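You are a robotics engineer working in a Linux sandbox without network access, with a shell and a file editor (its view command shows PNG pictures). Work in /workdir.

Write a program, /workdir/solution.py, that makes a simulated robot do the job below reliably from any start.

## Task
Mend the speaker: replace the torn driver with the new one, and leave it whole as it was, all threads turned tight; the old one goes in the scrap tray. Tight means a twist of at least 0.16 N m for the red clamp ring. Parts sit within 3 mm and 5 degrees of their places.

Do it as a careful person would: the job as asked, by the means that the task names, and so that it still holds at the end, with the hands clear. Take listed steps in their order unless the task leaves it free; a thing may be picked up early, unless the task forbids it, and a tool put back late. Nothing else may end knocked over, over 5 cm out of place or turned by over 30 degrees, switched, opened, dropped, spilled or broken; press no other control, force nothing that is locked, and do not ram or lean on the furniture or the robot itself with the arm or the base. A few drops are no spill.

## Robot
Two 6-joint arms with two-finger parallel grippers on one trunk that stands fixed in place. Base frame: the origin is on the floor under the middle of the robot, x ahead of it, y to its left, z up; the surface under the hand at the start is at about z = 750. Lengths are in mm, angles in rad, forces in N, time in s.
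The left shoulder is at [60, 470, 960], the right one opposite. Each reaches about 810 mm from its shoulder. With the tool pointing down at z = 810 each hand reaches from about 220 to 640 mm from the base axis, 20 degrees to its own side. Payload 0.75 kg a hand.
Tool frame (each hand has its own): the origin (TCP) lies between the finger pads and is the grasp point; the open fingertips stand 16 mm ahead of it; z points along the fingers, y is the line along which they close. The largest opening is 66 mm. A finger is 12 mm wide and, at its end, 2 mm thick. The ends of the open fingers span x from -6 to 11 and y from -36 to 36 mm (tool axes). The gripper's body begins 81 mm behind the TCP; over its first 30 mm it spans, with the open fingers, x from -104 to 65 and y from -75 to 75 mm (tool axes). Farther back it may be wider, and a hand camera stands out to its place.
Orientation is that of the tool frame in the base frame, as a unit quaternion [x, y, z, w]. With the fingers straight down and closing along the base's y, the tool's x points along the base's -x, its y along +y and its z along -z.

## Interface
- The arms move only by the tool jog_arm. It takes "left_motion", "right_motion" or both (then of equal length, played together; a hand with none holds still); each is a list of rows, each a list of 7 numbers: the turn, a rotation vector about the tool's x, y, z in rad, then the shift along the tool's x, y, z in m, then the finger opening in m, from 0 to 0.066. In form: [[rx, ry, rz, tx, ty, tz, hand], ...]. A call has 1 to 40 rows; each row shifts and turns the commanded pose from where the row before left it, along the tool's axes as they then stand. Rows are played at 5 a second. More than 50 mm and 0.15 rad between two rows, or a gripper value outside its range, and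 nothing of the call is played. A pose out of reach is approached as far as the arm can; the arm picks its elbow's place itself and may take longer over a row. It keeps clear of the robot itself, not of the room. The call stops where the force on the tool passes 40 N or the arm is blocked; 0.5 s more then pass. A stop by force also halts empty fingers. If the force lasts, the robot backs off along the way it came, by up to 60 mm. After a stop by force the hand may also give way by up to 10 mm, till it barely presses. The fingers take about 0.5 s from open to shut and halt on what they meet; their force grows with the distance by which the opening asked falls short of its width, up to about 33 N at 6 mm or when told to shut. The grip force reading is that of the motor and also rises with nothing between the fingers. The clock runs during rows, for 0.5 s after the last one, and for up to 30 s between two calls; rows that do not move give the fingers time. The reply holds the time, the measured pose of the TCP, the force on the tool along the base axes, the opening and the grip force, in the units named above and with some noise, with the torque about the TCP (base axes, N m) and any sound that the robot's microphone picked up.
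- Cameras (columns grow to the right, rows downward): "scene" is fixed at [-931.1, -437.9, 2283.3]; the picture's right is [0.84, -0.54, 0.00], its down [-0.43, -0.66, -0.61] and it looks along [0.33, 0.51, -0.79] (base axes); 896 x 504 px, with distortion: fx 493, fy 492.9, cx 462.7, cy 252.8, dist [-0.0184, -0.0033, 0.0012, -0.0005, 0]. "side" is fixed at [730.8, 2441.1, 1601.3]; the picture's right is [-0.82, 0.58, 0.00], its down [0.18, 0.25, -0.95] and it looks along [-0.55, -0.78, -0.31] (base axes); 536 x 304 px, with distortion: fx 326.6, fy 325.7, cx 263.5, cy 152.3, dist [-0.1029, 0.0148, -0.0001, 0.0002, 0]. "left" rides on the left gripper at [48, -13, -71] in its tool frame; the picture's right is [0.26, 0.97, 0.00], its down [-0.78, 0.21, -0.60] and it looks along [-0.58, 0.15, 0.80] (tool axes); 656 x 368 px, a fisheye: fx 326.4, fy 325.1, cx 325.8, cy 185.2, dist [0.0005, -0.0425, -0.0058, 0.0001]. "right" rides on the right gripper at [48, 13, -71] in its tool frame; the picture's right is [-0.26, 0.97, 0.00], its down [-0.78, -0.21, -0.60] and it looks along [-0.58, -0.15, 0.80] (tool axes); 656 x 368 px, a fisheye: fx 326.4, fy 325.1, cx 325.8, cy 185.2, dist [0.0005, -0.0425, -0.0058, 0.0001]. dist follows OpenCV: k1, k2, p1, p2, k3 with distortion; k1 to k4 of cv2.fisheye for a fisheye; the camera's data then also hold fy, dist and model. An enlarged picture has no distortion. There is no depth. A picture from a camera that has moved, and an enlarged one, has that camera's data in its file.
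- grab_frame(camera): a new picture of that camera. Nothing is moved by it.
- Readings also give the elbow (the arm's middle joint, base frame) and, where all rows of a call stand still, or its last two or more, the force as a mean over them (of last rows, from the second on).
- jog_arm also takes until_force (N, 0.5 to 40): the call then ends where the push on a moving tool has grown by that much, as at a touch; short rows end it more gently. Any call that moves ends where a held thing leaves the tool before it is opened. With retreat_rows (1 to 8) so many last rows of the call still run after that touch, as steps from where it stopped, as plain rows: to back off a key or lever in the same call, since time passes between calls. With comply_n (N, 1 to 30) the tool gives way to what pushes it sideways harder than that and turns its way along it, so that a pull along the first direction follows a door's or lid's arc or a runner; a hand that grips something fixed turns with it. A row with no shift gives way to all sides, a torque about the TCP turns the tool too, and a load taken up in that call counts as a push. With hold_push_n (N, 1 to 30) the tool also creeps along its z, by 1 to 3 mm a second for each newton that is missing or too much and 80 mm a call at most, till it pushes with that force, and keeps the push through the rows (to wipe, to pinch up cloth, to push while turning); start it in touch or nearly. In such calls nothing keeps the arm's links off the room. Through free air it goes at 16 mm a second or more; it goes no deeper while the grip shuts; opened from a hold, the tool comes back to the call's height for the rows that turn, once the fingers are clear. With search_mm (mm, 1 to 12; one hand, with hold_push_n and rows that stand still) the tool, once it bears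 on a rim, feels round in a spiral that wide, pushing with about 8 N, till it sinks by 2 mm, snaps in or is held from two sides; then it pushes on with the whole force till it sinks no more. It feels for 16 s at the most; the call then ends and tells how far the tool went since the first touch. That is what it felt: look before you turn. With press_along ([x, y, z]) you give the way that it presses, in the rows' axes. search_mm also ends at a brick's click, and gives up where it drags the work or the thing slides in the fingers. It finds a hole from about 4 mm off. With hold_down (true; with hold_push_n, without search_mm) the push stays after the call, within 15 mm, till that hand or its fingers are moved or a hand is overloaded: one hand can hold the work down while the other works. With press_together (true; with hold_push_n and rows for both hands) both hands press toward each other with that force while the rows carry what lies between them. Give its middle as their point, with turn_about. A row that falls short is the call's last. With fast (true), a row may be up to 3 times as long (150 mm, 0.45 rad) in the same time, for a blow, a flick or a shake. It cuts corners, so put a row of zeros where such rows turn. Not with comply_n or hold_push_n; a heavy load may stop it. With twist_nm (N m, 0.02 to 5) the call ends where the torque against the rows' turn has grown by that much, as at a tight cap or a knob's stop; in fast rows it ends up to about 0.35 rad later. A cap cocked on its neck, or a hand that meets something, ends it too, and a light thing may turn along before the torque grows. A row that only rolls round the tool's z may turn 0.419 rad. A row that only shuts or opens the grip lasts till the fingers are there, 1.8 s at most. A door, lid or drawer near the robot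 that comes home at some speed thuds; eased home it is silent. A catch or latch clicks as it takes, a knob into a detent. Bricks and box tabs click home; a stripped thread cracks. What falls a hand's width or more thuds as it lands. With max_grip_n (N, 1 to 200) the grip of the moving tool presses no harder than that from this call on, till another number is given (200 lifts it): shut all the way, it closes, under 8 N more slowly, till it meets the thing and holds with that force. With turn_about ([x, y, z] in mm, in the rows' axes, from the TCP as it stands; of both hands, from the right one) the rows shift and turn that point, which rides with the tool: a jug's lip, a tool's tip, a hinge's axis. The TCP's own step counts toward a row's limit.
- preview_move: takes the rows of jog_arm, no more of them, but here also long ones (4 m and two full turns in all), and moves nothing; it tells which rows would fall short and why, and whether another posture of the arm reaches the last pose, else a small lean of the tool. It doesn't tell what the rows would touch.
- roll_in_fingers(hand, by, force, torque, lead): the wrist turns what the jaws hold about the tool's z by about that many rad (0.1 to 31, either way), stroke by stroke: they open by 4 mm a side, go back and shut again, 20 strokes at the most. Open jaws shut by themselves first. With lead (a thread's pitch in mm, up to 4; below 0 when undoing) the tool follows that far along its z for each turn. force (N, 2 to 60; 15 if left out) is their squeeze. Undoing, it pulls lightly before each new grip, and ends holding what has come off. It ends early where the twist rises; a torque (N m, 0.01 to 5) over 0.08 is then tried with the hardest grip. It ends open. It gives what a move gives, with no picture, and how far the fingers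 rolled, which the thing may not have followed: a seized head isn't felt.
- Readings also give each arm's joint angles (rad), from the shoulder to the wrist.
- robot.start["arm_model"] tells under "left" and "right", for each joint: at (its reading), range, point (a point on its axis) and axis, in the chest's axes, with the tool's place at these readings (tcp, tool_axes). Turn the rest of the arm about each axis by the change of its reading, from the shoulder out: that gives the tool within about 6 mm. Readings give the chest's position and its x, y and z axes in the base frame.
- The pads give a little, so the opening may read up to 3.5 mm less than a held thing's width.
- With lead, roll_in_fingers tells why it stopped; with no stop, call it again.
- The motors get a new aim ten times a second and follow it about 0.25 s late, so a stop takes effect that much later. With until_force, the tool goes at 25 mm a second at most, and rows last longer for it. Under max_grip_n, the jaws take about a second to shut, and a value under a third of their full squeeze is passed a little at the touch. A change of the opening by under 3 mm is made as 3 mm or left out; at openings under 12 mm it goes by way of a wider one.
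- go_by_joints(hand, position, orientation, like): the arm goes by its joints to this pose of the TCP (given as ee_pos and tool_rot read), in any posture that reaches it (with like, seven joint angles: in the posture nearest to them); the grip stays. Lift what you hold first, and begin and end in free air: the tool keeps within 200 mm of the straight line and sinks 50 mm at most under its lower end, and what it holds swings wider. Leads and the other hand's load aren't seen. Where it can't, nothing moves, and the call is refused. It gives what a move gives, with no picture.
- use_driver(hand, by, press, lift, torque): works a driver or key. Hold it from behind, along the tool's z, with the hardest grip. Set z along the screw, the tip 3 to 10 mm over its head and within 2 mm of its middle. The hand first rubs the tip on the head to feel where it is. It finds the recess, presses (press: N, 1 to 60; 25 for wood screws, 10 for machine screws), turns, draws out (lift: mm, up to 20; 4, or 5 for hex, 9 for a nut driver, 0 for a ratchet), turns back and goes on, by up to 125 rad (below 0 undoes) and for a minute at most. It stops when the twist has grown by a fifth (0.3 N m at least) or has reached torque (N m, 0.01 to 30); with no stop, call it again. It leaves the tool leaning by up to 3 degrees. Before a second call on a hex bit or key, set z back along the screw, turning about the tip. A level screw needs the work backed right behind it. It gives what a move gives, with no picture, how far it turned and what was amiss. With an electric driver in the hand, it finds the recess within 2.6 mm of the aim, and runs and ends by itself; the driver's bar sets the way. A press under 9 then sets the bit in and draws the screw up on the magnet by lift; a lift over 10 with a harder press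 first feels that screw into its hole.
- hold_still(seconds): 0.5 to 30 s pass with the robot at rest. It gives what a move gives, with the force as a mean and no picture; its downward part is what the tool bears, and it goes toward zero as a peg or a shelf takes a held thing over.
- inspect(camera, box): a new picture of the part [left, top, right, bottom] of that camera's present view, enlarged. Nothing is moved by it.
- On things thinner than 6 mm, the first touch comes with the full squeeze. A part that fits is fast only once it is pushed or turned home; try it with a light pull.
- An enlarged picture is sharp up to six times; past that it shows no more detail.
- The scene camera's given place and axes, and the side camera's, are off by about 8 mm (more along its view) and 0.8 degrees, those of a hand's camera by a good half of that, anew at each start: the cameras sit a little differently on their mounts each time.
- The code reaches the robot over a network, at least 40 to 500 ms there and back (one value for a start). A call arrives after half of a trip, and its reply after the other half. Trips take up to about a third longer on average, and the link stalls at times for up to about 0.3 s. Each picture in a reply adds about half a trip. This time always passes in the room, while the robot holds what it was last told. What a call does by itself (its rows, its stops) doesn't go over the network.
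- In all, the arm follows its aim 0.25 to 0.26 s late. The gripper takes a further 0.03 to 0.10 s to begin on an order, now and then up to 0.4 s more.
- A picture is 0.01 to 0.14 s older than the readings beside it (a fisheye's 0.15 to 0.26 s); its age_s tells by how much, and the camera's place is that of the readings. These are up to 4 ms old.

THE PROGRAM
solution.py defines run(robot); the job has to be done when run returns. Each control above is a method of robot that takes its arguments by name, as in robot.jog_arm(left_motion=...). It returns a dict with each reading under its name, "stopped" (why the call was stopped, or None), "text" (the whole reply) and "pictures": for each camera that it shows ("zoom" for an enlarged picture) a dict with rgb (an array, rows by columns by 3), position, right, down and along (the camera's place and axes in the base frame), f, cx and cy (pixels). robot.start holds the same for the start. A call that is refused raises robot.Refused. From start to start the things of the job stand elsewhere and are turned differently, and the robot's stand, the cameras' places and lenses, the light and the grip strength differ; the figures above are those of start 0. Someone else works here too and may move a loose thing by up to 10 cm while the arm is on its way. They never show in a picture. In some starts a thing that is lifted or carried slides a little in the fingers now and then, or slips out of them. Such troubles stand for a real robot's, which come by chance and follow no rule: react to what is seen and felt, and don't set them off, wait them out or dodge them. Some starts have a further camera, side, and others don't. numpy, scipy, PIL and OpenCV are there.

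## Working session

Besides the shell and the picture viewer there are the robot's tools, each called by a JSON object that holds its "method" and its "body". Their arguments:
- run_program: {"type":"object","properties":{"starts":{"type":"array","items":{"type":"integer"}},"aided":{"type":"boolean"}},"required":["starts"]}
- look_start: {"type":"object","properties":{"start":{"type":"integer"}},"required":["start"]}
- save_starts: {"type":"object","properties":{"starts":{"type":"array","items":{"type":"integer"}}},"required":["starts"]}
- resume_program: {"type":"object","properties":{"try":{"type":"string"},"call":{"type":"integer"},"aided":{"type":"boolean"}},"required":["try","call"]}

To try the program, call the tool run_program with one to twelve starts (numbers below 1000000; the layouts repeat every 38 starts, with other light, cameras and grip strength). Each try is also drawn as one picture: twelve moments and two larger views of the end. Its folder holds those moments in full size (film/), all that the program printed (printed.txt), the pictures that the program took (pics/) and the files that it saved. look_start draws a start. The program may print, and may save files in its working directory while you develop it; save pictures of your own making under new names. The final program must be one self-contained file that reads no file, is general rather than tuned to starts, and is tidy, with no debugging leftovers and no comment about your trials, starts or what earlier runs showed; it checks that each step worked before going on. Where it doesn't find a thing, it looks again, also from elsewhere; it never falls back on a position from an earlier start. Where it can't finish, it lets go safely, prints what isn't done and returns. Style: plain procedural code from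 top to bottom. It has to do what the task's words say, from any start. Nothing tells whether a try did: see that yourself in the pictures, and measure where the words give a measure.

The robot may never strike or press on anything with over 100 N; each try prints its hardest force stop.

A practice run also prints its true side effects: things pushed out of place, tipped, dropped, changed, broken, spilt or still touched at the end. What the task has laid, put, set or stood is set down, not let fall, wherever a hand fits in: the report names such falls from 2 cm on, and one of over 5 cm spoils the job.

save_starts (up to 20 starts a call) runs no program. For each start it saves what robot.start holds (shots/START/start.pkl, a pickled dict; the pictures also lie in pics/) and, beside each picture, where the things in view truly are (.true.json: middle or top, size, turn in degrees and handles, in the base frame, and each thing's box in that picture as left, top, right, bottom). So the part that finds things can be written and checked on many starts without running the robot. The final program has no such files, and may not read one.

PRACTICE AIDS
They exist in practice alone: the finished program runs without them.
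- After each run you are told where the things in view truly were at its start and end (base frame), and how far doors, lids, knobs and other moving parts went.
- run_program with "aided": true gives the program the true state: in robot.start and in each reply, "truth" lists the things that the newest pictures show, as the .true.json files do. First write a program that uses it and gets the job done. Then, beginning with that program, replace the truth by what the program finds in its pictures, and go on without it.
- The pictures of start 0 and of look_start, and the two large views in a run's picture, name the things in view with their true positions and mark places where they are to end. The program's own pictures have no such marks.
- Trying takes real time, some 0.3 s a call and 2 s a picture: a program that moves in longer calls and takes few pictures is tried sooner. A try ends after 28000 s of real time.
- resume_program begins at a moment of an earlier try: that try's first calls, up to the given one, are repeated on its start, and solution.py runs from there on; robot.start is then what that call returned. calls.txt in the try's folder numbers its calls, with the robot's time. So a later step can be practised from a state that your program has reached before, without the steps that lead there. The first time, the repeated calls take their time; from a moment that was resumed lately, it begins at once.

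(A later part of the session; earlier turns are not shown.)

```bash
cd /workdir && cat src/a_geom.py src/b_move.py
```

```text
"""Mend the speaker: grille off, clamp ring off, driver swapped, ring tight, grille on.

Lengths are in mm, angles in rad; poses are 4 x 4 matrices in the base frame.
"""
from itertools import product

import cv2
import numpy as np
from scipy.spatial import ConvexHull
from scipy.spatial.transform import Rotation

HANDS = ("left", "right")
SIDE = {"left": 1, "right": -1}
OTHER = {"left": "right", "right": "left"}
UP = np.array([0.0, 0.0, 1.0])
MAT = 757.0      # height of the work mat
TRAVEL = 865.0   # from this height on an empty hand passes over everything on the mat

ROBOT = {}       # the robot and its newest readings
ARM = {}         # per hand: kinematics, calibration, last command, what it holds
PLACE = {}       # per standing thing: the pose of the middle of its top face


class Mishap(Exception):
    """A step did not work out; it is tried anew after another look."""


# ---------------------------------------------------------------- geometry

def rot(v):
    return cv2.Rodrigues(np.asarray(v, float))[0]


def rotvec(R):
    return Rotation.from_matrix(R[:3, :3]).as_rotvec()


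def frame(R=np.eye(3), t=(0, 0, 0)):
    T = np.eye(4)
    T[:3, :3], T[:3, 3] = R, t
    return T


def shift(x, y, z):
    return frame(t=(x, y, z))


def upright(x, y, z, yaw=0.0):
    return frame(rot([0, 0, yaw]), (x, y, z))


def inv(T):
    return frame(T[:3, :3].T, -T[:3, :3].T @ T[:3, 3])


def put(T, points):
    return np.asarray(points, float) @ T[:3, :3].T + T[:3, 3]


def nudge(x):
    return frame(rot(x[3:6]), x[:3])


def gap_between(A, B):
    """The shift and turn that lead from pose A to pose B, in A's axes."""
    D = inv(A) @ B
    return np.r_[D[:3, 3], rotvec(D)]


def yaw_of(T):
    return np.arctan2(T[1, 0], T[0, 0])


def tilt_of(T):
    return np.arccos(np.clip(T[2, 2], -1, 1))


def lies(T):
    return tilt_of(T) > 0.75


def on_side(position, heading, tilt):
    return upright(*position, heading) @ frame(rot([0, tilt, 0]))


def axis_heading(T):
    return np.arctan2(T[1, 2], T[0, 2])


def wrap(angle):
    return (angle + np.pi) % (2 * np.pi) - np.pi


def tool(position, heading, lean=0.0):
    """Fingers down, the camera looking toward heading; lean tips the fingers that way too."""
    return frame(rot([0, 0, heading]) @ np.diag([-1.0, 1, -1]) @ rot([0, -lean, 0]), position)


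def raised(T, by):
    return shift(0, 0, by) @ T


def aloft(T):
    return raised(T, max(0.0, TRAVEL - T[2, 3]))


def level(T):
    return upright(*T[:3, 3], yaw_of(T))


def distance(A, B):
    return np.linalg.norm(A[:2, 3] - B[:2, 3])


def between(A, B, s):
    R = A[:3, :3] @ rot(s * rotvec(A[:3, :3].T @ B[:3, :3]))
    return frame(R, (1 - s) * A[:3, 3] + s * B[:3, 3])


# ---------------------------------------------------------------- kinematics

JOINTS = [0, 1, 3, 4, 5, 6]
SPAN, REACH = 606.0, 588.0   # from shoulder to wrist: with the arm straight, and at most in work
MOUNT = {"left": frame(rot([-0.544, -0.4183, 1.2641]), (48, -12.8, -70.7)),
         "right": frame(rot([-0.4484, -0.5822, 1.759]), (48, 12.8, -70.7))}


def square_up(R):
    U, _, Vt = np.linalg.svd(np.asarray(R, float))
    return U @ Vt


def forward(hand, q):
    """The tool's pose and its Jacobian at these joint angles."""
    arm = ARM[hand]
    R, t = np.eye(3), np.zeros(3)
    points, axes = np.zeros((6, 3)), np.zeros((6, 3))
    for j in range(6):
        points[j], axes[j] = R @ arm["point"][j] + t, R @ arm["axis"][j]
        R = R @ rot(arm["axis"][j] * (q[j] - arm["at"][j]))
        t = points[j] - R @ arm["point"][j]
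    T = frame(R, t) @ arm["tool"]
    return T, np.vstack([np.cross(axes, T[:3, 3] - points).T, axes.T])


def true_tool(hand, q, fault=None):
    """Where the tool really is at these motor angles, given the joints' offsets and sag."""
    fault = ARM[hand]["fault"] if fault is None else fault
    return forward(hand, q + fault[:6] + fault[6:12] * forward(hand, q)[1][2] / 500)


def true_camera(hand, q, fault=None):
    fault = ARM[hand]["fault"] if fault is None else fault
    return true_tool(hand, q, fault)[0] @ ARM[hand]["mount"] @ nudge(fault[12:])


def solve(hand, goal, q, model=true_tool):
    """The motor angles near q that bring the tool to goal, and by how much they miss it."""
    q, scale = np.array(q, float), np.array([1, 1, 1, 200, 200, 200])
    low, high = ARM[hand]["range"].T
    for _ in range(40):
        T, J = model(hand, q)
        miss = scale * np.r_[goal[:3, 3] - T[:3, 3], rotvec(goal[:3, :3] @ T[:3, :3].T)]
        if np.linalg.norm(miss) < 0.01:
            break
        J = J * scale[:, None]
        step = np.linalg.solve(J.T @ J + 4 * np.eye(6), J.T @ miss)
        q = np.clip(q + step * min(1, 0.4 / np.abs(step).max()), low + 0.03, high - 0.03)
    return q, np.linalg.norm(miss)


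def stretch(hand, goal):
    """How far the wrist is from the shoulder."""
    return np.linalg.norm(put(goal, [0, 0, -200]) - ARM[hand]["point"][1])


def bearing(hand, T):
    """The direction from the shoulder to a pose."""
    x, y = T[:2, 3] - ARM[hand]["point"][0, :2]
    return np.arctan2(y, x)


def easy(hand, goal):
    """Whether a pose lies well within reach, with the wrist bent and not wound up."""
    length = stretch(hand, goal)
    if not 240 < length < REACH:
        return False
    wrist = goal @ shift(0, 0, -200)
    slope = np.arcsin((wrist[2, 3] - ARM[hand]["point"][1, 2]) / length) - np.arccos(length / SPAN)
    _, across, along = goal[:3, :3].T @ rot([0, 0, bearing(hand, wrist)]) @ rot([0, -slope, 0])
    hinge = np.cross([1, 0, 0], along)
    hinge /= np.linalg.norm(hinge) + 1e-9
    return 0.33 < np.arccos(along[0]) < 2.0 and hinge[1] > 0 and hinge @ across > -0.9


def posture(hand, goal):
    """The elbow-up, unflipped posture for a pose, or None if there is none."""
    radial = bearing(hand, goal @ shift(0, 0, -200))
    twist = wrap(np.arctan2(-goal[0, 1], goal[1, 1]) - radial)
    seed = [radial * ARM[hand]["axis"][0][2], 0.55, 1.2, 0, 1.3, SIDE[hand] * np.clip(twist, -2.9, 2.9)]
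    q, miss = solve(hand, goal, seed)
    return q if miss < 0.1 and q[4] > 0.15 and abs(q[3]) < 2 else None


# ---------------------------------------------------------------- moving
# The joints are soft and stick. Each is commanded a little ahead of where it is to go.

PLAY = np.array([[-2, 3], [-46, -3], [-14, 3], [-4, 4], [-8, 3], [-4, 4]]) / 1000  # backward, forward
STIFFNESS = np.array([90, 200, 200, 12, 40, 11.0])                                # N m per rad
FINE = [0, 1, 4, 5]                                                               # waist, shoulder, wrist, roll


def read(reply):
    """Note a reply's readings."""
    ROBOT["reply"] = reply
    ROBOT["heard"] += str(reply.get("heard", ""))
    for hand, arm in ARM.items():
        q = np.array(reply[hand + "_joint angles"])[JOINTS]
        T, J = forward(hand, q)
        miss = np.array(reply[hand + "_ee_pos"]) - T[:3, 3]
        arm["q"] = q + J[:3].T @ np.linalg.solve(J[:3] @ J[:3].T + 150.0 ** 2 * np.eye(3), miss)
        arm["width"] = reply[hand + "_finger_gap"]
    return reply


def latched():
    """Whether the grille was last heard snapping on rather than popping off."""
    return ROBOT["heard"].rfind("snap") >= ROBOT["heard"].rfind("pop")


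def set_up(robot):
    start = robot.start
    for store in (ROBOT, ARM, PLACE):
        store.clear()
    ROBOT.update(robot=robot, lens={hand: start["pictures"][hand] for hand in HANDS}, sightings=[],
                 heard="", threaded=True, undone=0.0, fallen=set())
    chest = np.array([0, 0, start["chest position"][2]])
    for hand in HANDS:
        model = start["arm_model"][hand]
        axis = np.array(model["axis"])[JOINTS]
        ARM[hand] = {"at": np.array(model["at"])[JOINTS], "range": np.array(model["range"])[JOINTS],
                     "point": np.array(model["point"])[JOINTS] + chest,
                     "axis": axis / np.linalg.norm(axis, axis=1)[:, None],
                     "tool": frame(square_up(model["tool_axes"]).T, model["tcp"] + chest),
                     "fault": np.zeros(18), "mount": MOUNT[hand], "play": PLAY.copy(),
                     "opening": 66.0, "grips": None, "holds": None, "grasp": None,
                     "parked": False, "anchored": False}
    read(start)
    for arm in ARM.values():
        arm["order"] = arm["q"] + PLAY.mean(1)


def where(hand):
    return true_tool(hand, ARM[hand]["q"])[0]


def play(hand, orders, **options):
    """Play a list of commanded joint angles."""
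    arm, todo = ARM[hand], [ARM[hand]["order"]]
    arm["parked"] = False
    for order in orders:
        step = gap_between(forward(hand, todo[-1])[0], forward(hand, order)[0])
        turn = 0.4 if (order[:5] == todo[-1][:5]).all() else 0.14
        count = int(max(np.linalg.norm(step[:3]) / 45, np.linalg.norm(step[3:]) / turn)) + 1
        todo += list(np.linspace(todo[-1], order, count + 1)[1:])
    for first in range(0, len(todo) - 1, 40):
        poses = [forward(hand, order)[0] for order in todo[first:first + 41]]
        steps = [gap_between(a, b) for a, b in zip(poses, poses[1:])]
        rows = [[*step[3:].tolist(), *(step[:3] / 1000).tolist(), arm["opening"] / 1000] for step in steps]
        reply = read(ROBOT["robot"].jog_arm(**{hand + "_motion": rows}, **options))
        arm["order"] = todo[first + len(rows)]
        if reply["stopped"]:   # the command is then the pose of the stop, with the arm's sag made up for
            arm.update(order=arm["q"] + arm["play"].mean(1), anchored=False)
            arm["order"][5] -= forward(hand, arm["q"])[1][3:, 5] @ reply[hand + "_torque"] / STIFFNESS[5]
        if arm["grips"] and arm["width"] < WIDTH[arm["grips"]] - 5:
            name, arm["grips"] = arm["grips"], None
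            raise Mishap("the %s slipped out of the fingers" % name)
        if reply["stopped"]:
            break
    return reply


def follow(hand, path, free=True):
    """Make the joints follow a path in spite of their friction; in free air, learn that friction."""
    arm = ARM[hand]
    low, high = arm["play"].T
    orders, way, rest = [], np.zeros(6), path[0]
    for q in path[1:]:
        moving = np.abs(q - rest) > 0.0005
        way, rest = np.where(moving, np.sign(q - rest), way), np.where(moving, q, rest)
        lead = (low + high) / 2 + way * (high - low) / 2
        orders += [rest + lead] if orders else [path[0] + lead, rest + lead]
    if play(hand, orders + orders[-1:])["stopped"]:
        raise Mishap("the %s hand ran into something" % hand)
    for j in np.flatnonzero(way) if free else ():
        end = int(way[j] > 0)
        change = 0.5 * np.clip(rest[j] - arm["q"][j], -0.015, 0.015)
        arm["play"][j, end] += change
        if arm["play"][j, 1] - arm["play"][j, 0] < 0.5 * np.ptp(PLAY[j]):
            arm["play"][j, 1 - end] += change
    arm["play"] = np.clip(arm["play"], PLAY - 0.03, PLAY + 0.03)


def move(hand, *goals, step=20.0, free=True):
    """Go along straight lines through these poses."""
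    path, T = [ARM[hand]["q"]], where(hand)
    for goal in goals:
        gap = gap_between(T, goal)
        count = int(max(np.linalg.norm(gap[:3]) / step, np.linalg.norm(gap[3:]) / 0.09)) + 1
        for k in range(1, count + 1):
            path.append(solve(hand, between(T, goal, k / count), path[-1])[0])
        T = goal
    follow(hand, path, free)


def steer(hand, q, goal, joints):
    """The angles at which the tool has goal's position and turn about its z, if only these joints move."""
    q = q.copy()
    for _ in range(3):
        T, J = true_tool(hand, q)
        miss = np.r_[goal[:3, 3] - T[:3, 3], 100 * gap_between(T, goal)[5]]
        J = np.vstack([J[:3], 100 * T[:3, 2] @ J[3:]])[:, joints]
        q[joints] += np.linalg.solve(J.T @ J + 20 ** 2 * np.eye(len(joints)), J.T @ miss)
    return q


def short_way(hand, q, goal, step=2.5):
    """A straight path that leaves out the elbow, whose jerks are too coarse for fine work."""
    start = true_tool(hand, q)[0]
    count = int(np.linalg.norm(goal[:3, 3] - start[:3, 3]) / step) + 1
    return list(np.linspace(q, steer(hand, q, goal, FINE), count + 1))


def creep(hand, goal, free=False):
    follow(hand, short_way(hand, ARM[hand]["q"], goal), free)


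def settle(hand, goal, within, height=2.5):
    """Correct a hand in free air until it is this close to the goal sideways, and in height."""
    for rounds in range(6):
        T = where(hand)
        above, turn = T[2, 3] - goal[2, 3], np.abs(gap_between(T, goal)[3:])
        if above > 8 and rounds:
            raise Mishap("the hand came down on something")
        if turn[:2].max() > 0.03:
            move(hand, goal, step=5)
        elif distance(T, goal) > within or abs(above) > height or turn[2] > 0.01:
            creep(hand, raised(goal, above) if abs(above) < height else goal, free=True)
        else:
            break


def shoulder_to(hand, q, z):
    """The angles at which the tool is at this height, if only the shoulder moves."""
    q = q.copy()
    for _ in range(3):
        T, J = true_tool(hand, q)
        q[1] += (z - T[2, 3]) / J[2, 1]
    return q


def thread_through(hand, gate, depth):
    """Pass exactly through a pose, by the shoulder alone once the other joints are set, and go on straight down."""
    arm, z = ARM[hand], gate[2, 3]
    q = solve(hand, gate, arm["q"])[0]
    move(hand, true_tool(hand, shoulder_to(hand, q, z + 7))[0], step=5)
    for _ in range(8):
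        miss = gap_between(true_tool(hand, shoulder_to(hand, arm["q"], z))[0], gate)
        if np.hypot(*miss[:2]) < 0.5 and abs(miss[5]) < 0.006:
            break
        q = steer(hand, arm["q"], gate, FINE)
        q[1] = arm["q"][1] if where(hand)[2, 3] > z + 3.5 else shoulder_to(hand, q, z + 7)[1]
        follow(hand, [arm["q"], q])
    arc = list(np.linspace(arm["q"], shoulder_to(hand, arm["q"], z - 3), 6))
    follow(hand, arc[:-1] + short_way(hand, arc[-1], raised(gate, -depth)), free=False)


def anchor(hand):
    """Rows are steps from the robot's commanded pose; after the start or a stop, set that to a known one."""
    arm = ARM[hand]
    order = arm["q"] + PLAY.mean(1)
    T = forward(hand, order)[0]
    try:
        read(ROBOT["robot"].go_by_joints(hand=hand, position=T[:3, 3].tolist(),
                                         orientation=Rotation.from_matrix(T[:3, :3]).as_quat().tolist(),
                                         like=list(ROBOT["reply"][hand + "_joint angles"])))
    except ROBOT["robot"].Refused:
        return
    arm.update(order=order, play=PLAY.copy(), anchored=True)


def swing(hand, goal):
    """Go to a pose joint by joint, through free air."""
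    start, end = ARM[hand]["q"], posture(hand, goal)
    if end is None:
        raise Mishap("a pose is out of the %s hand's reach" % hand)
    count = 2
    while True:
        path = list(np.linspace(start, end, count))
        poses = [forward(hand, q)[0] for q in path]
        steps = np.array([gap_between(a, b) for a, b in zip(poses, poses[1:])])
        excess = np.linalg.norm(steps.reshape(-1, 2, 3) / [[25], [0.12]], axis=2).max()
        if excess <= 1:
            return follow(hand, path)
        count = int(count * excess) + 1


def travel(hand, goal):
    """Take an empty hand up, over and down to a pose."""
    if where(hand)[2, 3] < TRAVEL - 10:
        move(hand, aloft(where(hand)), step=12)
    if not ARM[hand]["anchored"]:
        anchor(hand)
    swing(hand, aloft(goal))
    if goal[2, 3] < TRAVEL:
        move(hand, goal, step=12)


def park(hand):
    if not ARM[hand]["parked"]:
        travel(hand, tool((340, SIDE[hand] * 330, 960), -SIDE[hand] * 0.4))
        ARM[hand]["parked"] = True


def relax(hand):
    """Command the middle of each joint's play: the hand stays put and bears on nothing."""
    arm = ARM[hand]
    order = arm["q"] + arm["play"].mean(1)
    return play(hand, [(arm["order"] + order) / 2, order])


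def bear_down(hand, force):
    """Press straight down on what the hand touches."""
    arm = ARM[hand]
    J = forward(hand, arm["q"])[1]
    way = np.sign(np.linalg.solve(J, [0, 0, -1, 0, 0, 0])) * [0, 1, 0, 0, 0, 0]
    order = arm["q"] + arm["play"].mean(1) + way * np.ptp(arm["play"], axis=1) / 2 - force * J[2] / 1000 / STIFFNESS
    return play(hand, list(np.linspace(arm["order"], order, 5)[1:]) + [order])


def grip(hand, opening):
    ARM[hand].update(opening=float(opening), grips=None)
    play(hand, [ARM[hand]["order"]])
    return ARM[hand]["width"]


def roll(hand, angle, step, **options):
    """Roll the wrist alone to this angle; above 0 lies anticlockwise, seen from above."""
    arm = ARM[hand]
    order = np.r_[arm["order"][:5], angle * roll_sense(hand)]
    count = int(abs(order[5] - arm["order"][5]) / step) + 1
    return play(hand, list(np.linspace(arm["order"], order, count + 1)[1:]) + [order], **options)


def roll_sense(hand):
    return np.sign(forward(hand, ARM[hand]["q"])[1][5, 5])


def rolled(hand):
    return ARM[hand]["q"][5] * roll_sense(hand)
```

```bash
cd /workdir && cat src/e_plan.py
```

```text
# ---------------------------------------------------------------- planning

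CELLS = np.mgrid[AREA[0]:AREA[1]:4, AREA[2]:AREA[3]:4, MAT:MAT + 1][..., 0].transpose(1, 2, 0)
LEANS = (0.0, 0.3, 0.6)
DEPTH = {"speaker": 35, "housing": 10, "grille": 13, "ring": 11, "old driver": 6.5, "new driver": 6.5}  # of the fingertips
ALONG = {"speaker": (0, -14, 14), "housing": (0, -14, 14), "grille": (0, -20, 20, -36, 36)}  # where a box may be taken
OPENING = {"speaker": 66, "housing": 66, "grille": 66, "ring": 60, "old driver": 54, "new driver": 54}


def footprint(name, T, margin):
    """The map's cells under a thing."""
    x, y = np.abs(put(inv(T), CELLS)[..., :2]).transpose(2, 0, 1)
    a, b = HALF[name]
    return np.hypot(x, y) < a + margin if name in ROUND else np.hypot(np.maximum(x - a, 0), np.maximum(y - b, 0)) < margin


def map_mat(pictures):
    """Note where the teal mat is bare. What a known thing hides is taken to be bare, too."""
    seen, bare = np.zeros((2, *CELLS.shape[:2]))
    for picture in pictures:
        picture = dict(picture, hidden=picture["hidden"].copy())
        for name, T in PLACE.items():
            cover(picture, put(inv(eye(picture)) @ T, corners(name) * [1 + 4 / HALF[name][0], 1 + 4 / HALF[name][1], 1]))
        uv = pixels(picture, put(inv(eye(picture)), CELLS.reshape(-1, 3))).reshape(*CELLS.shape[:2], 2)
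        shows = ~unseen(picture, uv) * (1 if calibrated(picture["hand"]) else 0.1)
        seen += shows
        bare += shows * teal(sample(picture["soft"], uv))
    bare = (bare > 0.25 * seen).astype(np.uint8)
    _, patches, sizes, _ = cv2.connectedComponentsWithStats(bare)
    mat = np.argwhere(patches == 1 + np.argmax(sizes[1:, cv2.CC_STAT_AREA]))[:, ::-1].astype(np.int32)
    within = cv2.fillConvexPoly(np.zeros_like(bare), cv2.convexHull(mat), 1)
    ROBOT["bare"] = cv2.morphologyEx(within * (bare | (seen == 0)), cv2.MORPH_CLOSE, np.ones((2, 2))) > 0


def relief(*ignored):
    """How high things stand above the mat, cell by cell; what is not bare mat counts as a low obstacle."""
    heights = np.where(ROBOT["bare"], 0.0, 10.0)
    for name, T in PLACE.items():
        if name not in ignored:
            top = T[2, 3] - MAT + (10 if name == "housing" else 0)
            heights = np.maximum(heights, footprint(name, T, 2) * top)
    return cv2.dilate(heights, np.ones((3, 3)))


def height_under(heights, points):
    cells = np.clip(np.round((points[..., :2] - CELLS[0, 0, :2]) / 4).astype(int), 0, np.array(heights.shape) - 1)
    return heights[cells[..., 0], cells[..., 1]]


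def hand_points(opening):
    """Points on the parts of the hand that come lowest, in the tool's axes."""
    half, points = opening / 2, []
    for a, b in (((-3, half, 16), (-12, half + 3, -14)), ((10, half, 16), (14, half + 3, -14)),
                 ((-3, half + 3, 16), (-33, half + 35, -55)), ((10, half + 3, 16), (28, half + 35, -55)),
                 ((55, 0, -74), (55, 24, -74)), ((65, 0, -88), (65, 24, -88)), ((25, 0, -81), (25, 75, -81)),
                 ((-92, 0, -93), (-92, 21, -93)), ((-112, 0, -104), (-112, 21, -104))):
        points += list(np.linspace(a, b, 8))
    return np.vstack([points, np.multiply(points, [1, -1, 1])])


def workable(hand, T, opening, heights):
    """Whether the hand can come down to this pose from above without meeting anything."""
    if not (easy(hand, T) and easy(hand, aloft(T))):
        return False
    points = put(T, hand_points(opening))
    return (points[:, 2] > MAT + height_under(heights, points) + 2).all()


def grasp_pose(name, T, turn, lean, along=0.0, depth=None):
    """The tool's pose that has the fingertips at the sides of a thing; turn is from its long axis."""
    tips = put(T, [along, 0, -(depth or DEPTH[name])])
    return tool(tips, yaw_of(T) + turn, lean) @ shift(0 if name == "ring" else -3, 0, -16)


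def turns(hand, name, T):
    """The ways round in which a hand may take a thing, the handiest first."""
    ahead = bearing(hand, T) - yaw_of(T)
    if name in ROUND:
        return [ahead + extra for extra in (0, 0.4, -0.4, 0.8, -0.8, 1.2, -1.2)]
    return sorted((turn for turn in (0, np.pi) if abs(wrap(turn - ahead)) < 2.4), key=lambda turn: abs(wrap(turn - ahead)))


def on_mat(name, T):
    return T[2, 3] < MAT + HEIGHT[name] + 3.5


def ways_to_take(hand, name, T, lean, along, heights):
    """The turns at which a hand can take or leave a thing at this pose; a seat has room round it."""
    return [turn for turn in turns(hand, name, T)
            if workable(hand, grasp_pose(name, T, turn, lean, along), OPENING[name], heights * on_mat(name, T))]


def direct_leg(name, source, target, leans, heights, alongs=(0,)):
    """How one hand brings a thing from source to target: (hand, (turn, lean, along), target), or None."""
    hands = sorted(HANDS, key=lambda hand: stretch(hand, tool(target[:3, 3], 0)))
    for along, lean, hand in product(alongs, leans, hands):
        ends = ways_to_take(hand, name, target, lean, along, heights)
        for turn in ways_to_take(hand, name, source, lean, along, heights) if ends else ():
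            if name in ROUND:
                return hand, (turn, lean, along), target @ upright(0, 0, 0, ends[0] - turn)
            if turn in ends:
                return hand, (turn, lean, along), target
    return None


def scatter(T):
    """Where a thing may come to stand that is set down at this pose."""
    return (shift(x, y, 0) @ T @ upright(0, 0, 0, turn) for x, y, turn in ((4, 4, 0.04), (4, -4, -0.04), (-3, 0, 0)))


def next_leg(name, target, leans):
    """The first leg of a thing's way to a target and whether it is the last, or None; else it ends on the bare mat."""
    source, heights, alongs = PLACE[name], relief(name), ALONG.get(name, (0,))
    first_leans = LEANS if on_mat(name, source) else LEANS[:1]
    leg = direct_leg(name, source, target, [lean for lean in leans if lean in first_leans], heights, alongs[:3])
    if leg:
        return leg, True
    if not direct_leg(name, source, source, first_leans, heights, alongs):
        return None
    fallback = None
    for spot in free_spots(name, between(source, target, 0.5)):
        leg = direct_leg(name, spot, target, leans, heights) and direct_leg(name, source, spot, first_leans, heights, alongs)
        if leg and all(direct_leg(name, T, target, leans, heights) for T in scatter(spot)):
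            return leg, False
        fallback = fallback or leg
    return fallback and (fallback, False)


def free_spots(name, near):
    """Poses at which a thing can stand on bare mat: the roomy ones first, and of these the nearest."""
    room = cv2.distanceTransform((relief(name) == 0).astype(np.uint8), cv2.DIST_L2, 5) * 4
    middles = CELLS[:80:3, ::3].reshape(-1, 3)
    a, b = HALF[name]
    core = corners(name) * [1 - 8 / a, 1 - 8 / b, 0]
    core = np.vstack([core, core / 2])
    spots = []
    for swivel in [0] if name in ROUND else np.arange(-1.2, 1.21, 0.15):
        yaw = yaw_of(near) + swivel
        margin = height_under(room, middles[:, None] + put(upright(0, 0, 0, yaw), core)).min(1) - 8
        cost = np.linalg.norm(middles[:, :2] - near[:2, 3], axis=1) + 70 * abs(swivel) + 6 * np.maximum(0, 25 - margin)
        spots += [(c, x, y, yaw) for c, (x, y, _) in zip(cost[margin > 6], middles[margin > 6])]
    for _, x, y, yaw in sorted(spots):
        yield upright(x, y, MAT + HEIGHT[name], yaw)


def worker_for(speaker, spare=0):
    """The hand that best reaches the boss and the middle of a speaker from straight above, or None."""
    def strain(hand):
        return max(stretch(hand, tool((*put(speaker, [x, 0, 0])[:2], TRAVEL), 0)) for x in (0, BOSS))

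    hand = min(HANDS, key=strain)
    return hand if strain(hand) < REACH - spare else None


def pull_poses(speaker, puller):
    """Both hands lean apart along the speaker: one on the grille, the other below it on the housing."""
    end = SIDE[puller] * np.sign(speaker[1, 0])
    turn = np.pi * (end > 0)
    return {puller: grasp_pose("speaker", speaker, turn, 0.8, 2 * end, 12),
            OTHER[puller]: grasp_pose("speaker", speaker, turn + np.pi, 0.85, -12 * end, 40)}


def puller_for(speaker, heights, spare=0):
    """The hand that pulls the grille off a speaker at this pose, or None if the job cannot be done there."""
    worker = worker_for(speaker, spare + 10)
    for puller in (worker, OTHER[worker]) if worker else ():
        if all(workable(hand, T, 66, heights) and stretch(hand, T) < REACH - spare
               for hand, T in pull_poses(speaker, puller).items()):
            return puller
    return None


def work_spot(name):
    """The nearest pose at which the speaker or its housing is in comfortable reach."""
    heights = relief(name)
    for spare in (45, 25, 0):
        for spot in free_spots(name, PLACE[name]):
            if all(worker_for(T, spare + 10) and (name == "housing" or puller_for(T, heights, spare)) for T in scatter(spot)):
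                return spot
    raise RuntimeError("there is no room to work on the speaker")


def relay_spots():
    """Where the drivers are yet to be handed from one arm to the other."""
    legs = [next_leg(name, seat_of(name), leans) for name, leans in (("old driver", LEANS), ("new driver", LEANS[:1]))
            if name in PLACE and SEAT[name][0] in PLACE]
    return [leg[2] for leg, last in filter(None, legs) if not last]


def spot_aside(hand):
    """Where the hand can leave what it holds: if possible out of the way, and one leg from the housing."""
    name, grasp, heights = ARM[hand]["holds"], ARM[hand]["grasp"], relief()
    relays, best, least = relay_spots(), ARM[hand]["source"], np.inf
    for spot in free_spots(name, held(hand)):
        flaws = 2 * any((np.abs(gap_between(spot, T)[:2]) < np.add(HALF[name], 45)).all() for T in relays)
        if flaws < least and workable(hand, spot @ inv(grasp), OPENING[name], heights):
            flaws += name in SEAT and not all(direct_leg(name, T, seat_of(name), LEANS[:1], heights) for T in scatter(spot))
            if flaws < least:
                best, least = spot, flaws
            if least == 0:
                break
    return best
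```

```bash
cd /workdir && sed -n 1,320p src/f_job.py
```

```text
# ---------------------------------------------------------------- taking and laying

def has_moved(name, before):
    gap = gap_between(before, PLACE[name])
    return np.linalg.norm(gap[:3]) > 15 or np.linalg.norm(gap[3:]) > (0.3 if lies(before) else 0.15)


def find(hand, name, heading=None):
    """Look at a thing where it should stand. If it stands elsewhere, the step has to be planned anew."""
    before = PLACE[name]
    if not look_at(hand, name, heading):
        locate(name)
    if has_moved(name, before):
        raise Mishap("the %s has moved" % name)


def confirm(hand, name, picture=None, sure=0.0):
    """Measure a thing anew from where the hand is; a match below sure only tells that it is still there."""
    before = PLACE[name]
    match = see(hand, name, picture)
    if not match or has_moved(name, before):
        raise Mishap("the %s is not where it was" % name)
    if match < sure:
        note(name, before)


def shut(hand, name):
    if abs(grip(hand, 0) - WIDTH[name]) > 2.5:
        raise Mishap("the fingers missed the %s" % name)
    ARM[hand]["grips"] = name


def come_round(hand, goal, above):
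    """Line the open fingers up this far above a grasp and lower them to it."""
    move(hand, raised(goal, above), step=8)
    settle(hand, raised(goal, above), 1.2, 4)
    move(hand, goal, step=4, free=False)
    if where(hand)[2, 3] > goal[2, 3] + 6:
        raise Mishap("the fingers came down on something")
    settle(hand, goal, 0.9, 2)


def reach_for(hand, name, way):
    """Bring the open fingers to the sides of a thing."""
    def goal():
        return grasp_pose(name, PLACE[name], *way)

    ARM[hand]["opening"] = OPENING[name]
    find(hand, name, yaw_of(PLACE[name]) + way[0])
    travel(hand, raised(goal(), DEPTH[name] + 25))
    confirm(hand, name, None, 0.7 if name in ROUND else 0.85)
    come_round(hand, goal(), DEPTH[name] + 9)


def note_grasp(hand, name):
    riders = {rider: inv(PLACE[name]) @ PLACE[rider] for rider in PLACE if lies_on(rider, name)}
    for rider in riders:
        del PLACE[rider]
    grasp = inv(where(hand)) @ PLACE[name]
    grasp[1, 3] = 0
    ARM[hand].update(holds=name, grasp=grasp, riders=riders, source=PLACE.pop(name))
    ROBOT["fallen"].discard(name)
    if not lies(held(hand)):
        see_held(hand)


def note_release(hand, T):
    arm = ARM[hand]
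    PLACE[arm["holds"]], arm["holds"] = T, None
    PLACE.update({rider: T @ seat for rider, seat in arm["riders"].items()})


def holding_at(hand, T):
    """The tool's pose that has the held thing at this pose."""
    return T @ inv(ARM[hand]["grasp"])


def carry(hand, target):
    """Bring the held thing over a pose, low, but clear of all that stands on the way."""
    arm, start, heights = ARM[hand], held(hand), relief()
    points = np.vstack([corners(arm["holds"]) * [size, size, 1] for size in (0.4, 0.8, 1.15)]
                       + [put(inv(arm["grasp"]), hand_points(arm["width"]))])
    length = max(distance(start, target), 60 * abs(wrap(yaw_of(target) - yaw_of(start))))
    way = [level(between(start, target, s)) for s in np.linspace(0, 1, int(length / 10) + 2)]
    clear = MAT + 10 + np.array([(height_under(heights, put(T, points)) - points[:, 2]).max() for T in way])
    steps = np.abs(np.arange(len(way))[:, None] - np.arange(len(way)))
    tops = (clear - 7 * np.maximum(0, steps - 2)).max(1)
    if start[2, 3] < tops[0] - 3:
        move(hand, raised(where(hand), tops[0] - start[2, 3]), step=5, free=False)
    move(hand, *[holding_at(hand, raised(T, top - T[2, 3])) for T, top in zip(way[1:], tops[1:])], step=15)


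def let_go(hand):
    name = ARM[hand]["holds"]
    note_release(hand, level(held(hand)))
    relax(hand)
    grip(hand, OPENING[name])
    move(hand, raised(where(hand), DEPTH[name] + 12), step=4)


def set_down(hand, spot):
    """Stand the held thing on the mat, or in the tray."""
    name = ARM[hand]["holds"]
    carry(hand, spot)
    see_held(hand)
    move(hand, holding_at(hand, raised(spot, 8)), step=5)
    move(hand, holding_at(hand, raised(spot, -7)), step=2.5, free=False)
    if held(hand)[2, 3] > spot[2, 3] + 5:
        raise Mishap("something lies where the %s was to stand" % name)
    let_go(hand)


def target_of(hand):
    """The seat of the held part; a round one keeps the turn that suits the arm."""
    name = ARM[hand]["holds"]
    seat, T = seat_of(name), held(hand)
    return upright(*seat[:3, 3], yaw_of(T) + wrap(bearing(hand, seat) - bearing(hand, T))) if name in ROUND else seat


def fit_in(hand, entry, rest):
    """Lower the held part into its seat. It meets that at the height entry above it and comes to lie at rest."""
    name = ARM[hand]["holds"]
    for x, y in ((0, 0), (0, 0), (1.3, 0), (-1.3, 0), (0, 1.2), (0, -1.2)):
        carry(hand, target_of(hand))
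        picture = photo(hand)
        see_held(hand, picture)
        if name in ROUND:
            confirm(hand, "housing", picture, 0.85)
        target = target_of(hand) @ shift(x, y, 0)
        thread_through(hand, holding_at(hand, raised(target, entry)), entry - rest + 6)
        if held(hand)[2, 3] < target[2, 3] + (entry + rest) / 2:
            return
    raise Mishap("the %s does not go in" % name)


def stand_up(name):
    """Take a driver that lies on its side by its flange, tip the hand the other way and stand it on the mat."""
    def at_flange(T, heading, lean):
        return tool(put(T, [0, 0, -4.7]), heading, lean) @ shift(-4, 0, -11)

    def pick(turn, lean):
        return at_flange(PLACE[name], axis_heading(PLACE[name]) + turn, lean)

    def ways():
        for (turn, lean), hand in product(((0, -0.25), (np.pi, 0.65), (0, 0), (np.pi, 0.4)), HANDS):
            if workable(hand, pick(turn, lean), OPENING[name], heights):
                upright_lean = np.clip(lean + np.cos(turn) * tilt_of(PLACE[name]), -0.55, 0.95)
                for spot, swivel in product(free_spots(name, PLACE[name]), (0, 0.7, -0.7, 1.4, -1.4, 2.1, -2.1)):
                    end = at_flange(spot, bearing(hand, spot) + swivel, upright_lean)
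                    if workable(hand, end, OPENING[name], heights):
                        yield hand, turn, lean, end

    look_for(name)
    heights = relief(name)
    hand, turn, lean, end = next(ways(), [None] * 4) if lies(PLACE[name]) else [None] * 4
    if not hand:
        raise Mishap("no hand can take the %s as it lies" % name)
    park(OTHER[hand])
    ARM[hand]["opening"] = OPENING[name]
    travel(hand, pick(turn, lean) @ shift(0, 0, -60))
    confirm(hand, name, None, 0.7)
    come_round(hand, pick(turn, lean), 32)
    shut(hand, name)
    note_grasp(hand, name)
    travel(hand, raised(end, 12))
    move(hand, raised(end, -5), step=2.5, free=False)
    let_go(hand)
    take_stock(name)


def plan(name, target, leans):
    way = next_leg(name, target, leans)
    if not way:
        for other in [other for other, T in PLACE.items() if other == name or on_mat(other, T)]:
            look_for(other)
        raise Mishap("no hand can bring the %s to its place" % name)
    return way


def fetch(name, leans, target=None):
    """Take a thing with a hand that reaches the target, or its seat, handing it on by way of the mat if need be."""
    for _ in range(4):
        if lies(PLACE[name]):
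            stand_up(name)
            continue
        (hand, way, stop), last = plan(name, seat_of(name) if target is None else target, leans)
        if last and target is None:
            find(hand, SEAT[name][0], yaw_of(stop) + way[0])
            if name == "grille":
                travel(hand, raised(grasp_pose(name, seat_of(name), *way), 25))
                confirm(hand, "housing", None, 0.85)
        reach_for(hand, name, way)
        shut(hand, name)
        note_grasp(hand, name)
        if last:
            return hand
        set_down(hand, stop)
    raise Mishap("the %s cannot be brought within reach" % name)


def is_seated(name, within):
    return name in PLACE and (np.abs(gap_between(seat_of(name), PLACE[name])[:3]) < within).all()


def looks_seated(hand, name, within):
    """See whether a part lies in its seat."""
    host = SEAT[name][0]
    for turn in (0, 0.6):
        if not look_at(hand, host, bearing(hand, PLACE[host]) + turn):
            locate(host)
        if see(hand, name) and is_seated(name, within):
            return True
    locate(name)
    return False


def take_stock(name):
    """See where a thing that slipped out has landed, and whether the housing has stayed put."""
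    ROBOT["fallen"].add(name)
    look_for(name)
    if name == "grille" and is_seated(name, (10, 10, 14)):
        note_closed()
    elif "housing" in PLACE and name not in ("housing", "grille"):
        place = PLACE.pop(name)
        look_for("housing")
        PLACE[name] = place
    if name in PLACE and on_mat(name, PLACE[name]) and not lies(PLACE[name]):
        ROBOT["fallen"].discard(name)


def note_closed():
    PLACE["speaker"] = PLACE.pop("grille")
    for name in ("housing", "ring", "old driver", "new driver"):
        if name in PLACE and distance(PLACE[name], PLACE["speaker"]) < 35:
            del PLACE[name]


def withdraw(hand):
    """Take the grille up off the housing and back, away from the other hand."""
    up = raised(where(hand), max(0, MAT + HEIGHT["speaker"] + 31 - held(hand)[2, 3]))
    away = up[:3, 2] * [-1, -1, 0]
    move(hand, up, step=4, free=False)
    move(hand, shift(*70 * away / np.linalg.norm(away)) @ up, step=8)


def clear_hands():
    """Put down what the hands hold, open them and take them out of the way. Looks for what has slipped out."""
    lost = []
    for hand in sorted(HANDS, key=lambda hand: -where(hand)[2, 3]):
        arm = ARM[hand]
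        name = arm["holds"]
        if name and not arm["grips"]:
            lost.append(name)
            note_release(hand, upright(*held(hand)[:2, 3], MAT + HEIGHT[name], yaw_of(held(hand))))
        if arm["holds"] == "grille" and ARM[OTHER[hand]]["grips"]:
            withdraw(hand)
        if not arm["holds"] and not arm["parked"]:
            arm["grips"] = None
            relax(hand)
            if arm["width"] > 25:
                grip(hand, min(66, arm["width"] + 18))
            move(hand, aloft(where(hand)), step=8, free=False)
            arm["opening"] = 66
            park(hand)
    for hand in HANDS:
        if ARM[hand]["holds"]:
            set_down(hand, spot_aside(hand))
            park(hand)
    for name in lost:
        take_stock(name)


# ---------------------------------------------------------------- the ring's thread

STROKE = 2.7   # the wrist rolls this far either way
FREE = 4.8     # the ring rests this far above its seat where its thread begins
PITCH = 1.5


def regrip_ring(hand, angle, way):
    """Open the fingers round the ring on the boss, roll to this angle and grip it anew, ready to turn it that way."""
    arm = ARM[hand]
    relax(hand)
    if arm["opening"] == 0:
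        grip(hand, 55)
    leads = []
    for goal in (angle - 0.1 * way, angle):
        roll(hand, goal, 0.35)
        leads.append(arm["order"][5] - arm["q"][5])
    arm["play"][5] = sorted(leads)
    confirm(hand, "ring")
    T = where(hand)
    settle(hand, grasp_pose("ring", PLACE["ring"], np.arctan2(-T[0, 1], T[1, 1]) - yaw_of(PLACE["ring"]), 0), 1.0)
    shut(hand, "ring")


def twist(hand):
    """The torque that the wrist's roll bears, beyond its friction."""
    arm = ARM[hand]
    lead = arm["order"][5] - arm["q"][5]
    return abs(lead - np.clip(lead, *arm["play"][5])) * STIFFNESS[5]


def housing_turn(hand):
    """By how much the housing has turned on the mat since it was last seen."""
    before = PLACE["housing"]
    see(hand, "housing")
    return wrap(yaw_of(PLACE["housing"]) - yaw_of(before))


def lifts_off(hand):
    """Try whether the gripped ring comes away without the housing."""
    start, housing, ring = where(hand), PLACE["housing"], PLACE["ring"]
    move(hand, raised(start, 10), step=2, free=False)
    picture = photo(hand)
    PLACE["ring"] = raised(ring, where(hand)[2, 3] - start[2, 3])
    see(hand, "ring", picture)
    top = PLACE.pop("ring")
```

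```bash
cd /workdir && sed -n 321,610p src/f_job.py
```

```text
    see(hand, "housing", picture)
    PLACE["ring"] = top
    if top[2, 3] > seat_of("ring")[2, 3] + FREE + 3.5:
        return True
    move(hand, start, step=2, free=False)
    note("housing", housing)
    PLACE["ring"] = ring
    return False


def loosen(hand):
    """Break the gripped ring loose. Pressing down keeps the housing from turning along."""
    for force in (12, 17, 23):
        bear_down(hand, force)
        roll(hand, rolled(hand) + 0.7, 0.07)
        if abs(housing_turn(hand)) < 0.1 and twist(hand) < 0.15:
            return
    raise Mishap("the ring does not come loose")


def unscrew(hand):
    """Undo the ring and lift it off."""
    enough = 2 * np.pi * FREE / PITCH
    regrip_ring(hand, 0 if ROBOT["undone"] > enough else -STROKE, 1)
    for stroke in range(8):
        if ROBOT["undone"] > enough and lifts_off(hand):
            ROBOT["threaded"] = False
            note_grasp(hand, "ring")
            move(hand, raised(where(hand), 18), step=4, free=False)
            roll(hand, 0, 0.3)
            return
        if stroke:
            regrip_ring(hand, -STROKE, 1)
        start = rolled(hand)
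        if stroke == 0:
            loosen(hand)
        bear_down(hand, 3)
        roll(hand, STROKE, 0.3)
        ROBOT["undone"] += rolled(hand) - start
    raise Mishap("the ring does not come off")


def tighten(hand):
    """Under a firm press, wind the wrist on in small steps. Tells whether the ring took the full twist."""
    regrip_ring(hand, min(STROKE, rolled(hand) + 1.5), -1)
    bear_down(hand, 15)
    twists = [0.0]
    for count in range(1, 37):
        roll(hand, ARM[hand]["order"][5] * roll_sense(hand) - (0.02 if twists[-1] > 0.3 else 0.04), 0.025)
        twists.append(twist(hand))
        if min(twists[-2:]) > 0.34 or count > 16 and np.mean(twists[-14:]) > 0.22:
            return True
        if count > 12 and np.mean(twists[-12:]) < 0.05:
            break
    return False


def screw_on(hand):
    """Run the gripped ring down its thread. Tells whether it got tight."""
    ROBOT["threaded"] = True
    quick = 2 * np.pi * (min(FREE, PLACE["ring"][2, 3] - seat_of("ring")[2, 3]) / PITCH - 0.9)
    for stroke in range(10):
        if stroke:
            regrip_ring(hand, STROKE, -1)
        bear_down(hand, 6)
        start = rolled(hand)
        stopped = quick > 0 and roll(hand, max(-STROKE, start - quick), 0.25, twist_nm=0.15)["stopped"]
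        quick -= start - rolled(hand)
        if not stopped and rolled(hand) > 0.1 - STROKE:
            quick = 0
            stopped = roll(hand, -STROKE, 0.08, twist_nm=0.08)["stopped"]
        if stopped and tighten(hand):
            return True
    return False


# ---------------------------------------------------------------- the steps
# Each step does what is left of it, so that it can be begun anew after a mishap.

def bring(name, target):
    hand = fetch(name, LEANS, target)
    set_down(hand, target)
    find(hand, name)


def housing_hand():
    """The hand that works on the housing, which is first brought within its reach if need be."""
    if not worker_for(PLACE["housing"]):
        bring("housing", work_spot("housing"))
    hand = worker_for(PLACE["housing"])
    if not hand:
        raise Mishap("the housing is out of reach")
    return hand


def pull_grille():
    """Hold the housing down with one hand and pull the grille off with the other. Gives that hand."""
    puller = puller_for(PLACE["speaker"], relief("speaker"), 20)
    if not puller:
        bring("speaker", work_spot("speaker"))
        calibrate()
        puller = puller_for(PLACE["speaker"], relief("speaker"), 20) or puller_for(PLACE["speaker"], relief("speaker"))
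    if not puller:
        raise Mishap("the speaker is not within reach of both hands")
    holder = OTHER[puller]
    find(holder, "speaker")
    for hand, above in ((holder, 48), (puller, 20)):
        ARM[hand]["opening"] = 66
        travel(hand, raised(pull_poses(PLACE["speaker"], puller)[hand] @ shift(0, 0, -70), 25))
        before = PLACE["speaker"]
        if hand == holder:
            confirm(hand, "speaker", None, 0.8)
        elif see(hand, "speaker", None, 5) < 0.8 or distance(before, PLACE["speaker"]) > 5:
            PLACE["speaker"] = before
        come_round(hand, pull_poses(PLACE["speaker"], puller)[hand], above)
        shut(hand, "speaker")
    grasp = inv(where(puller)) @ PLACE["speaker"]
    start = {hand: where(hand) for hand in HANDS}
    for lift in [*range(4, 37, 4), 12, 30, 38, 44, 12, 40, 50]:
        move(puller, raised(start[puller], lift), step=2, free=False)
        rise = {hand: where(hand)[2, 3] - start[hand][2, 3] for hand in HANDS}
        if rise[puller] - rise[holder] > 7:
            break
    else:
        raise Mishap("the grille does not come off")
    PLACE["housing"] = raised(PLACE.pop("speaker"), -HEIGHT["grille"])
    PLACE["old driver"], PLACE["ring"] = seat_of("new driver"), seat_of("ring")
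    ARM[puller].update(holds="grille", grips="grille", grasp=grasp, riders={}, source=seat_of("grille"))
    withdraw(puller)
    relax(holder)
    grip(holder, 66)
    move(holder, raised(where(holder), 45), step=5)
    park(holder)
    see_held(puller)
    return puller


def put_aside(name):
    """Take a part that has come to lie on the housing off it."""
    if not on_mat(name, PLACE[name]):
        hand = fetch(name, LEANS, PLACE[name])
        set_down(hand, spot_aside(hand))


def remove_grille():
    if "speaker" in PLACE:
        hand = pull_grille()
        set_down(hand, spot_aside(hand))
    put_aside("grille")


def ring_on_boss():
    return ROBOT["threaded"] or is_seated("ring", (3, 3, FREE + 3))


def reach_for_ring():
    """Bring a hand's open fingers round the ring on the boss. Gives that hand."""
    hand = housing_hand()
    find(hand, "housing")
    seat = seat_of("ring")
    PLACE["ring"] = raised(seat, np.clip(PLACE["ring"][2, 3] - seat[2, 3], 0, FREE))
    reach_for(hand, "ring", (turns(hand, "ring", PLACE["ring"])[0], 0))
    return hand


def remove_ring():
    if ring_on_boss():
        hand = reach_for_ring()
        unscrew(hand)
        set_down(hand, spot_aside(hand))
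    put_aside("ring")


def scrap_old_driver():
    if not is_seated("old driver", (36, 26, 12)):
        hand = fetch("old driver", LEANS)
        carry(hand, target_of(hand))
        confirm(hand, "tray")
        set_down(hand, target_of(hand))
        if not looks_seated(hand, "old driver", (36, 26, 12)):
            raise Mishap("the torn driver does not lie in the tray")


def insert_new_driver():
    if not is_seated("new driver", (2, 2, 2.5)):
        housing_hand()
        hand = fetch("new driver", LEANS[:1])
        fit_in(hand, 15, 0)
        let_go(hand)
        if not looks_seated(hand, "new driver", (2, 2, 2.5)):
            raise Mishap("the new driver does not sit in the housing")


def refit_ring():
    if ring_on_boss():
        hand = reach_for_ring()
        shut(hand, "ring")
    else:
        housing_hand()
        hand = fetch("ring", LEANS[:1])
        fit_in(hand, 15.5, FREE)
        note_release(hand, level(held(hand)))
    tight = screw_on(hand)
    relax(hand)
    grip(hand, 55)
    move(hand, raised(where(hand), 25), step=4)
    if not (looks_seated(hand, "ring", (2, 2, 1.5)) and tight):
        ROBOT["undone"] = 2 * np.pi * (PLACE["ring"][2, 3] - seat_of("ring")[2, 3]) / PITCH
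        remove_ring()
        insert_new_driver()
        raise Mishap("the ring did not run down tight")


def press_on(hand):
    """Press the grille down until it snaps on."""
    for force in (10, 16, 22, 28):
        bear_down(hand, force)
        if latched():
            break


def refit_grille():
    housing_hand()
    hand = fetch("grille", LEANS[:1])
    ROBOT["heard"] = "pop"
    for _ in range(3):
        fit_in(hand, 8, 2)
        press_on(hand)
        if latched():
            let_go(hand)
            return note_closed()
    raise Mishap("the grille does not snap on")


def return_speaker():
    """Stand the speaker where it stood at first, and see that its grille is still fast."""
    home = ROBOT["home"]
    look_for("speaker")
    if distance(PLACE["speaker"], home) > 25 or abs(wrap(yaw_of(PLACE["speaker"]) - yaw_of(home))) > 0.25:
        bring("speaker", home)
    if not latched():
        (hand, way, _), _ = plan("speaker", PLACE["speaker"], LEANS)
        touch = grasp_pose("speaker", PLACE["speaker"], *way, depth=2)
        ARM[hand]["opening"] = 40
        travel(hand, raised(touch, 15))
        move(hand, touch, step=3, free=False)
        press_on(hand)
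    if not latched():
        raise Mishap("the grille has come loose")


def attempt(step):
    for tries in range(10):
        try:
            if tries:
                clear_hands()
            return step()
        except Mishap as mishap:
            print("Once more:", mishap)
    raise RuntimeError("ten attempts have failed")


def run(robot):
    set_up(robot)
    steps = {"look over the mat": survey,
             "take the grille off": remove_grille,
             "take the clamp ring off": remove_ring,
             "put the torn driver in the scrap tray": scrap_old_driver,
             "put the new driver in": insert_new_driver,
             "screw the clamp ring tight": refit_ring,
             "press the grille on": refit_grille,
             "put the speaker back": return_speaker,
             "clear the hands": clear_hands}
    for k, step in enumerate(steps.values()):
        try:
            attempt(step)
        except (RuntimeError, robot.Refused) as reason:
            print("Stopped: %s. Not done: %s." % (reason, ", ".join(list(steps)[k:])))
            try:
                attempt(clear_hands)
            except (RuntimeError, robot.Refused) as reason:
                print("The hands are not clear: %s." % reason)
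            return
    print("The speaker is mended.")
```

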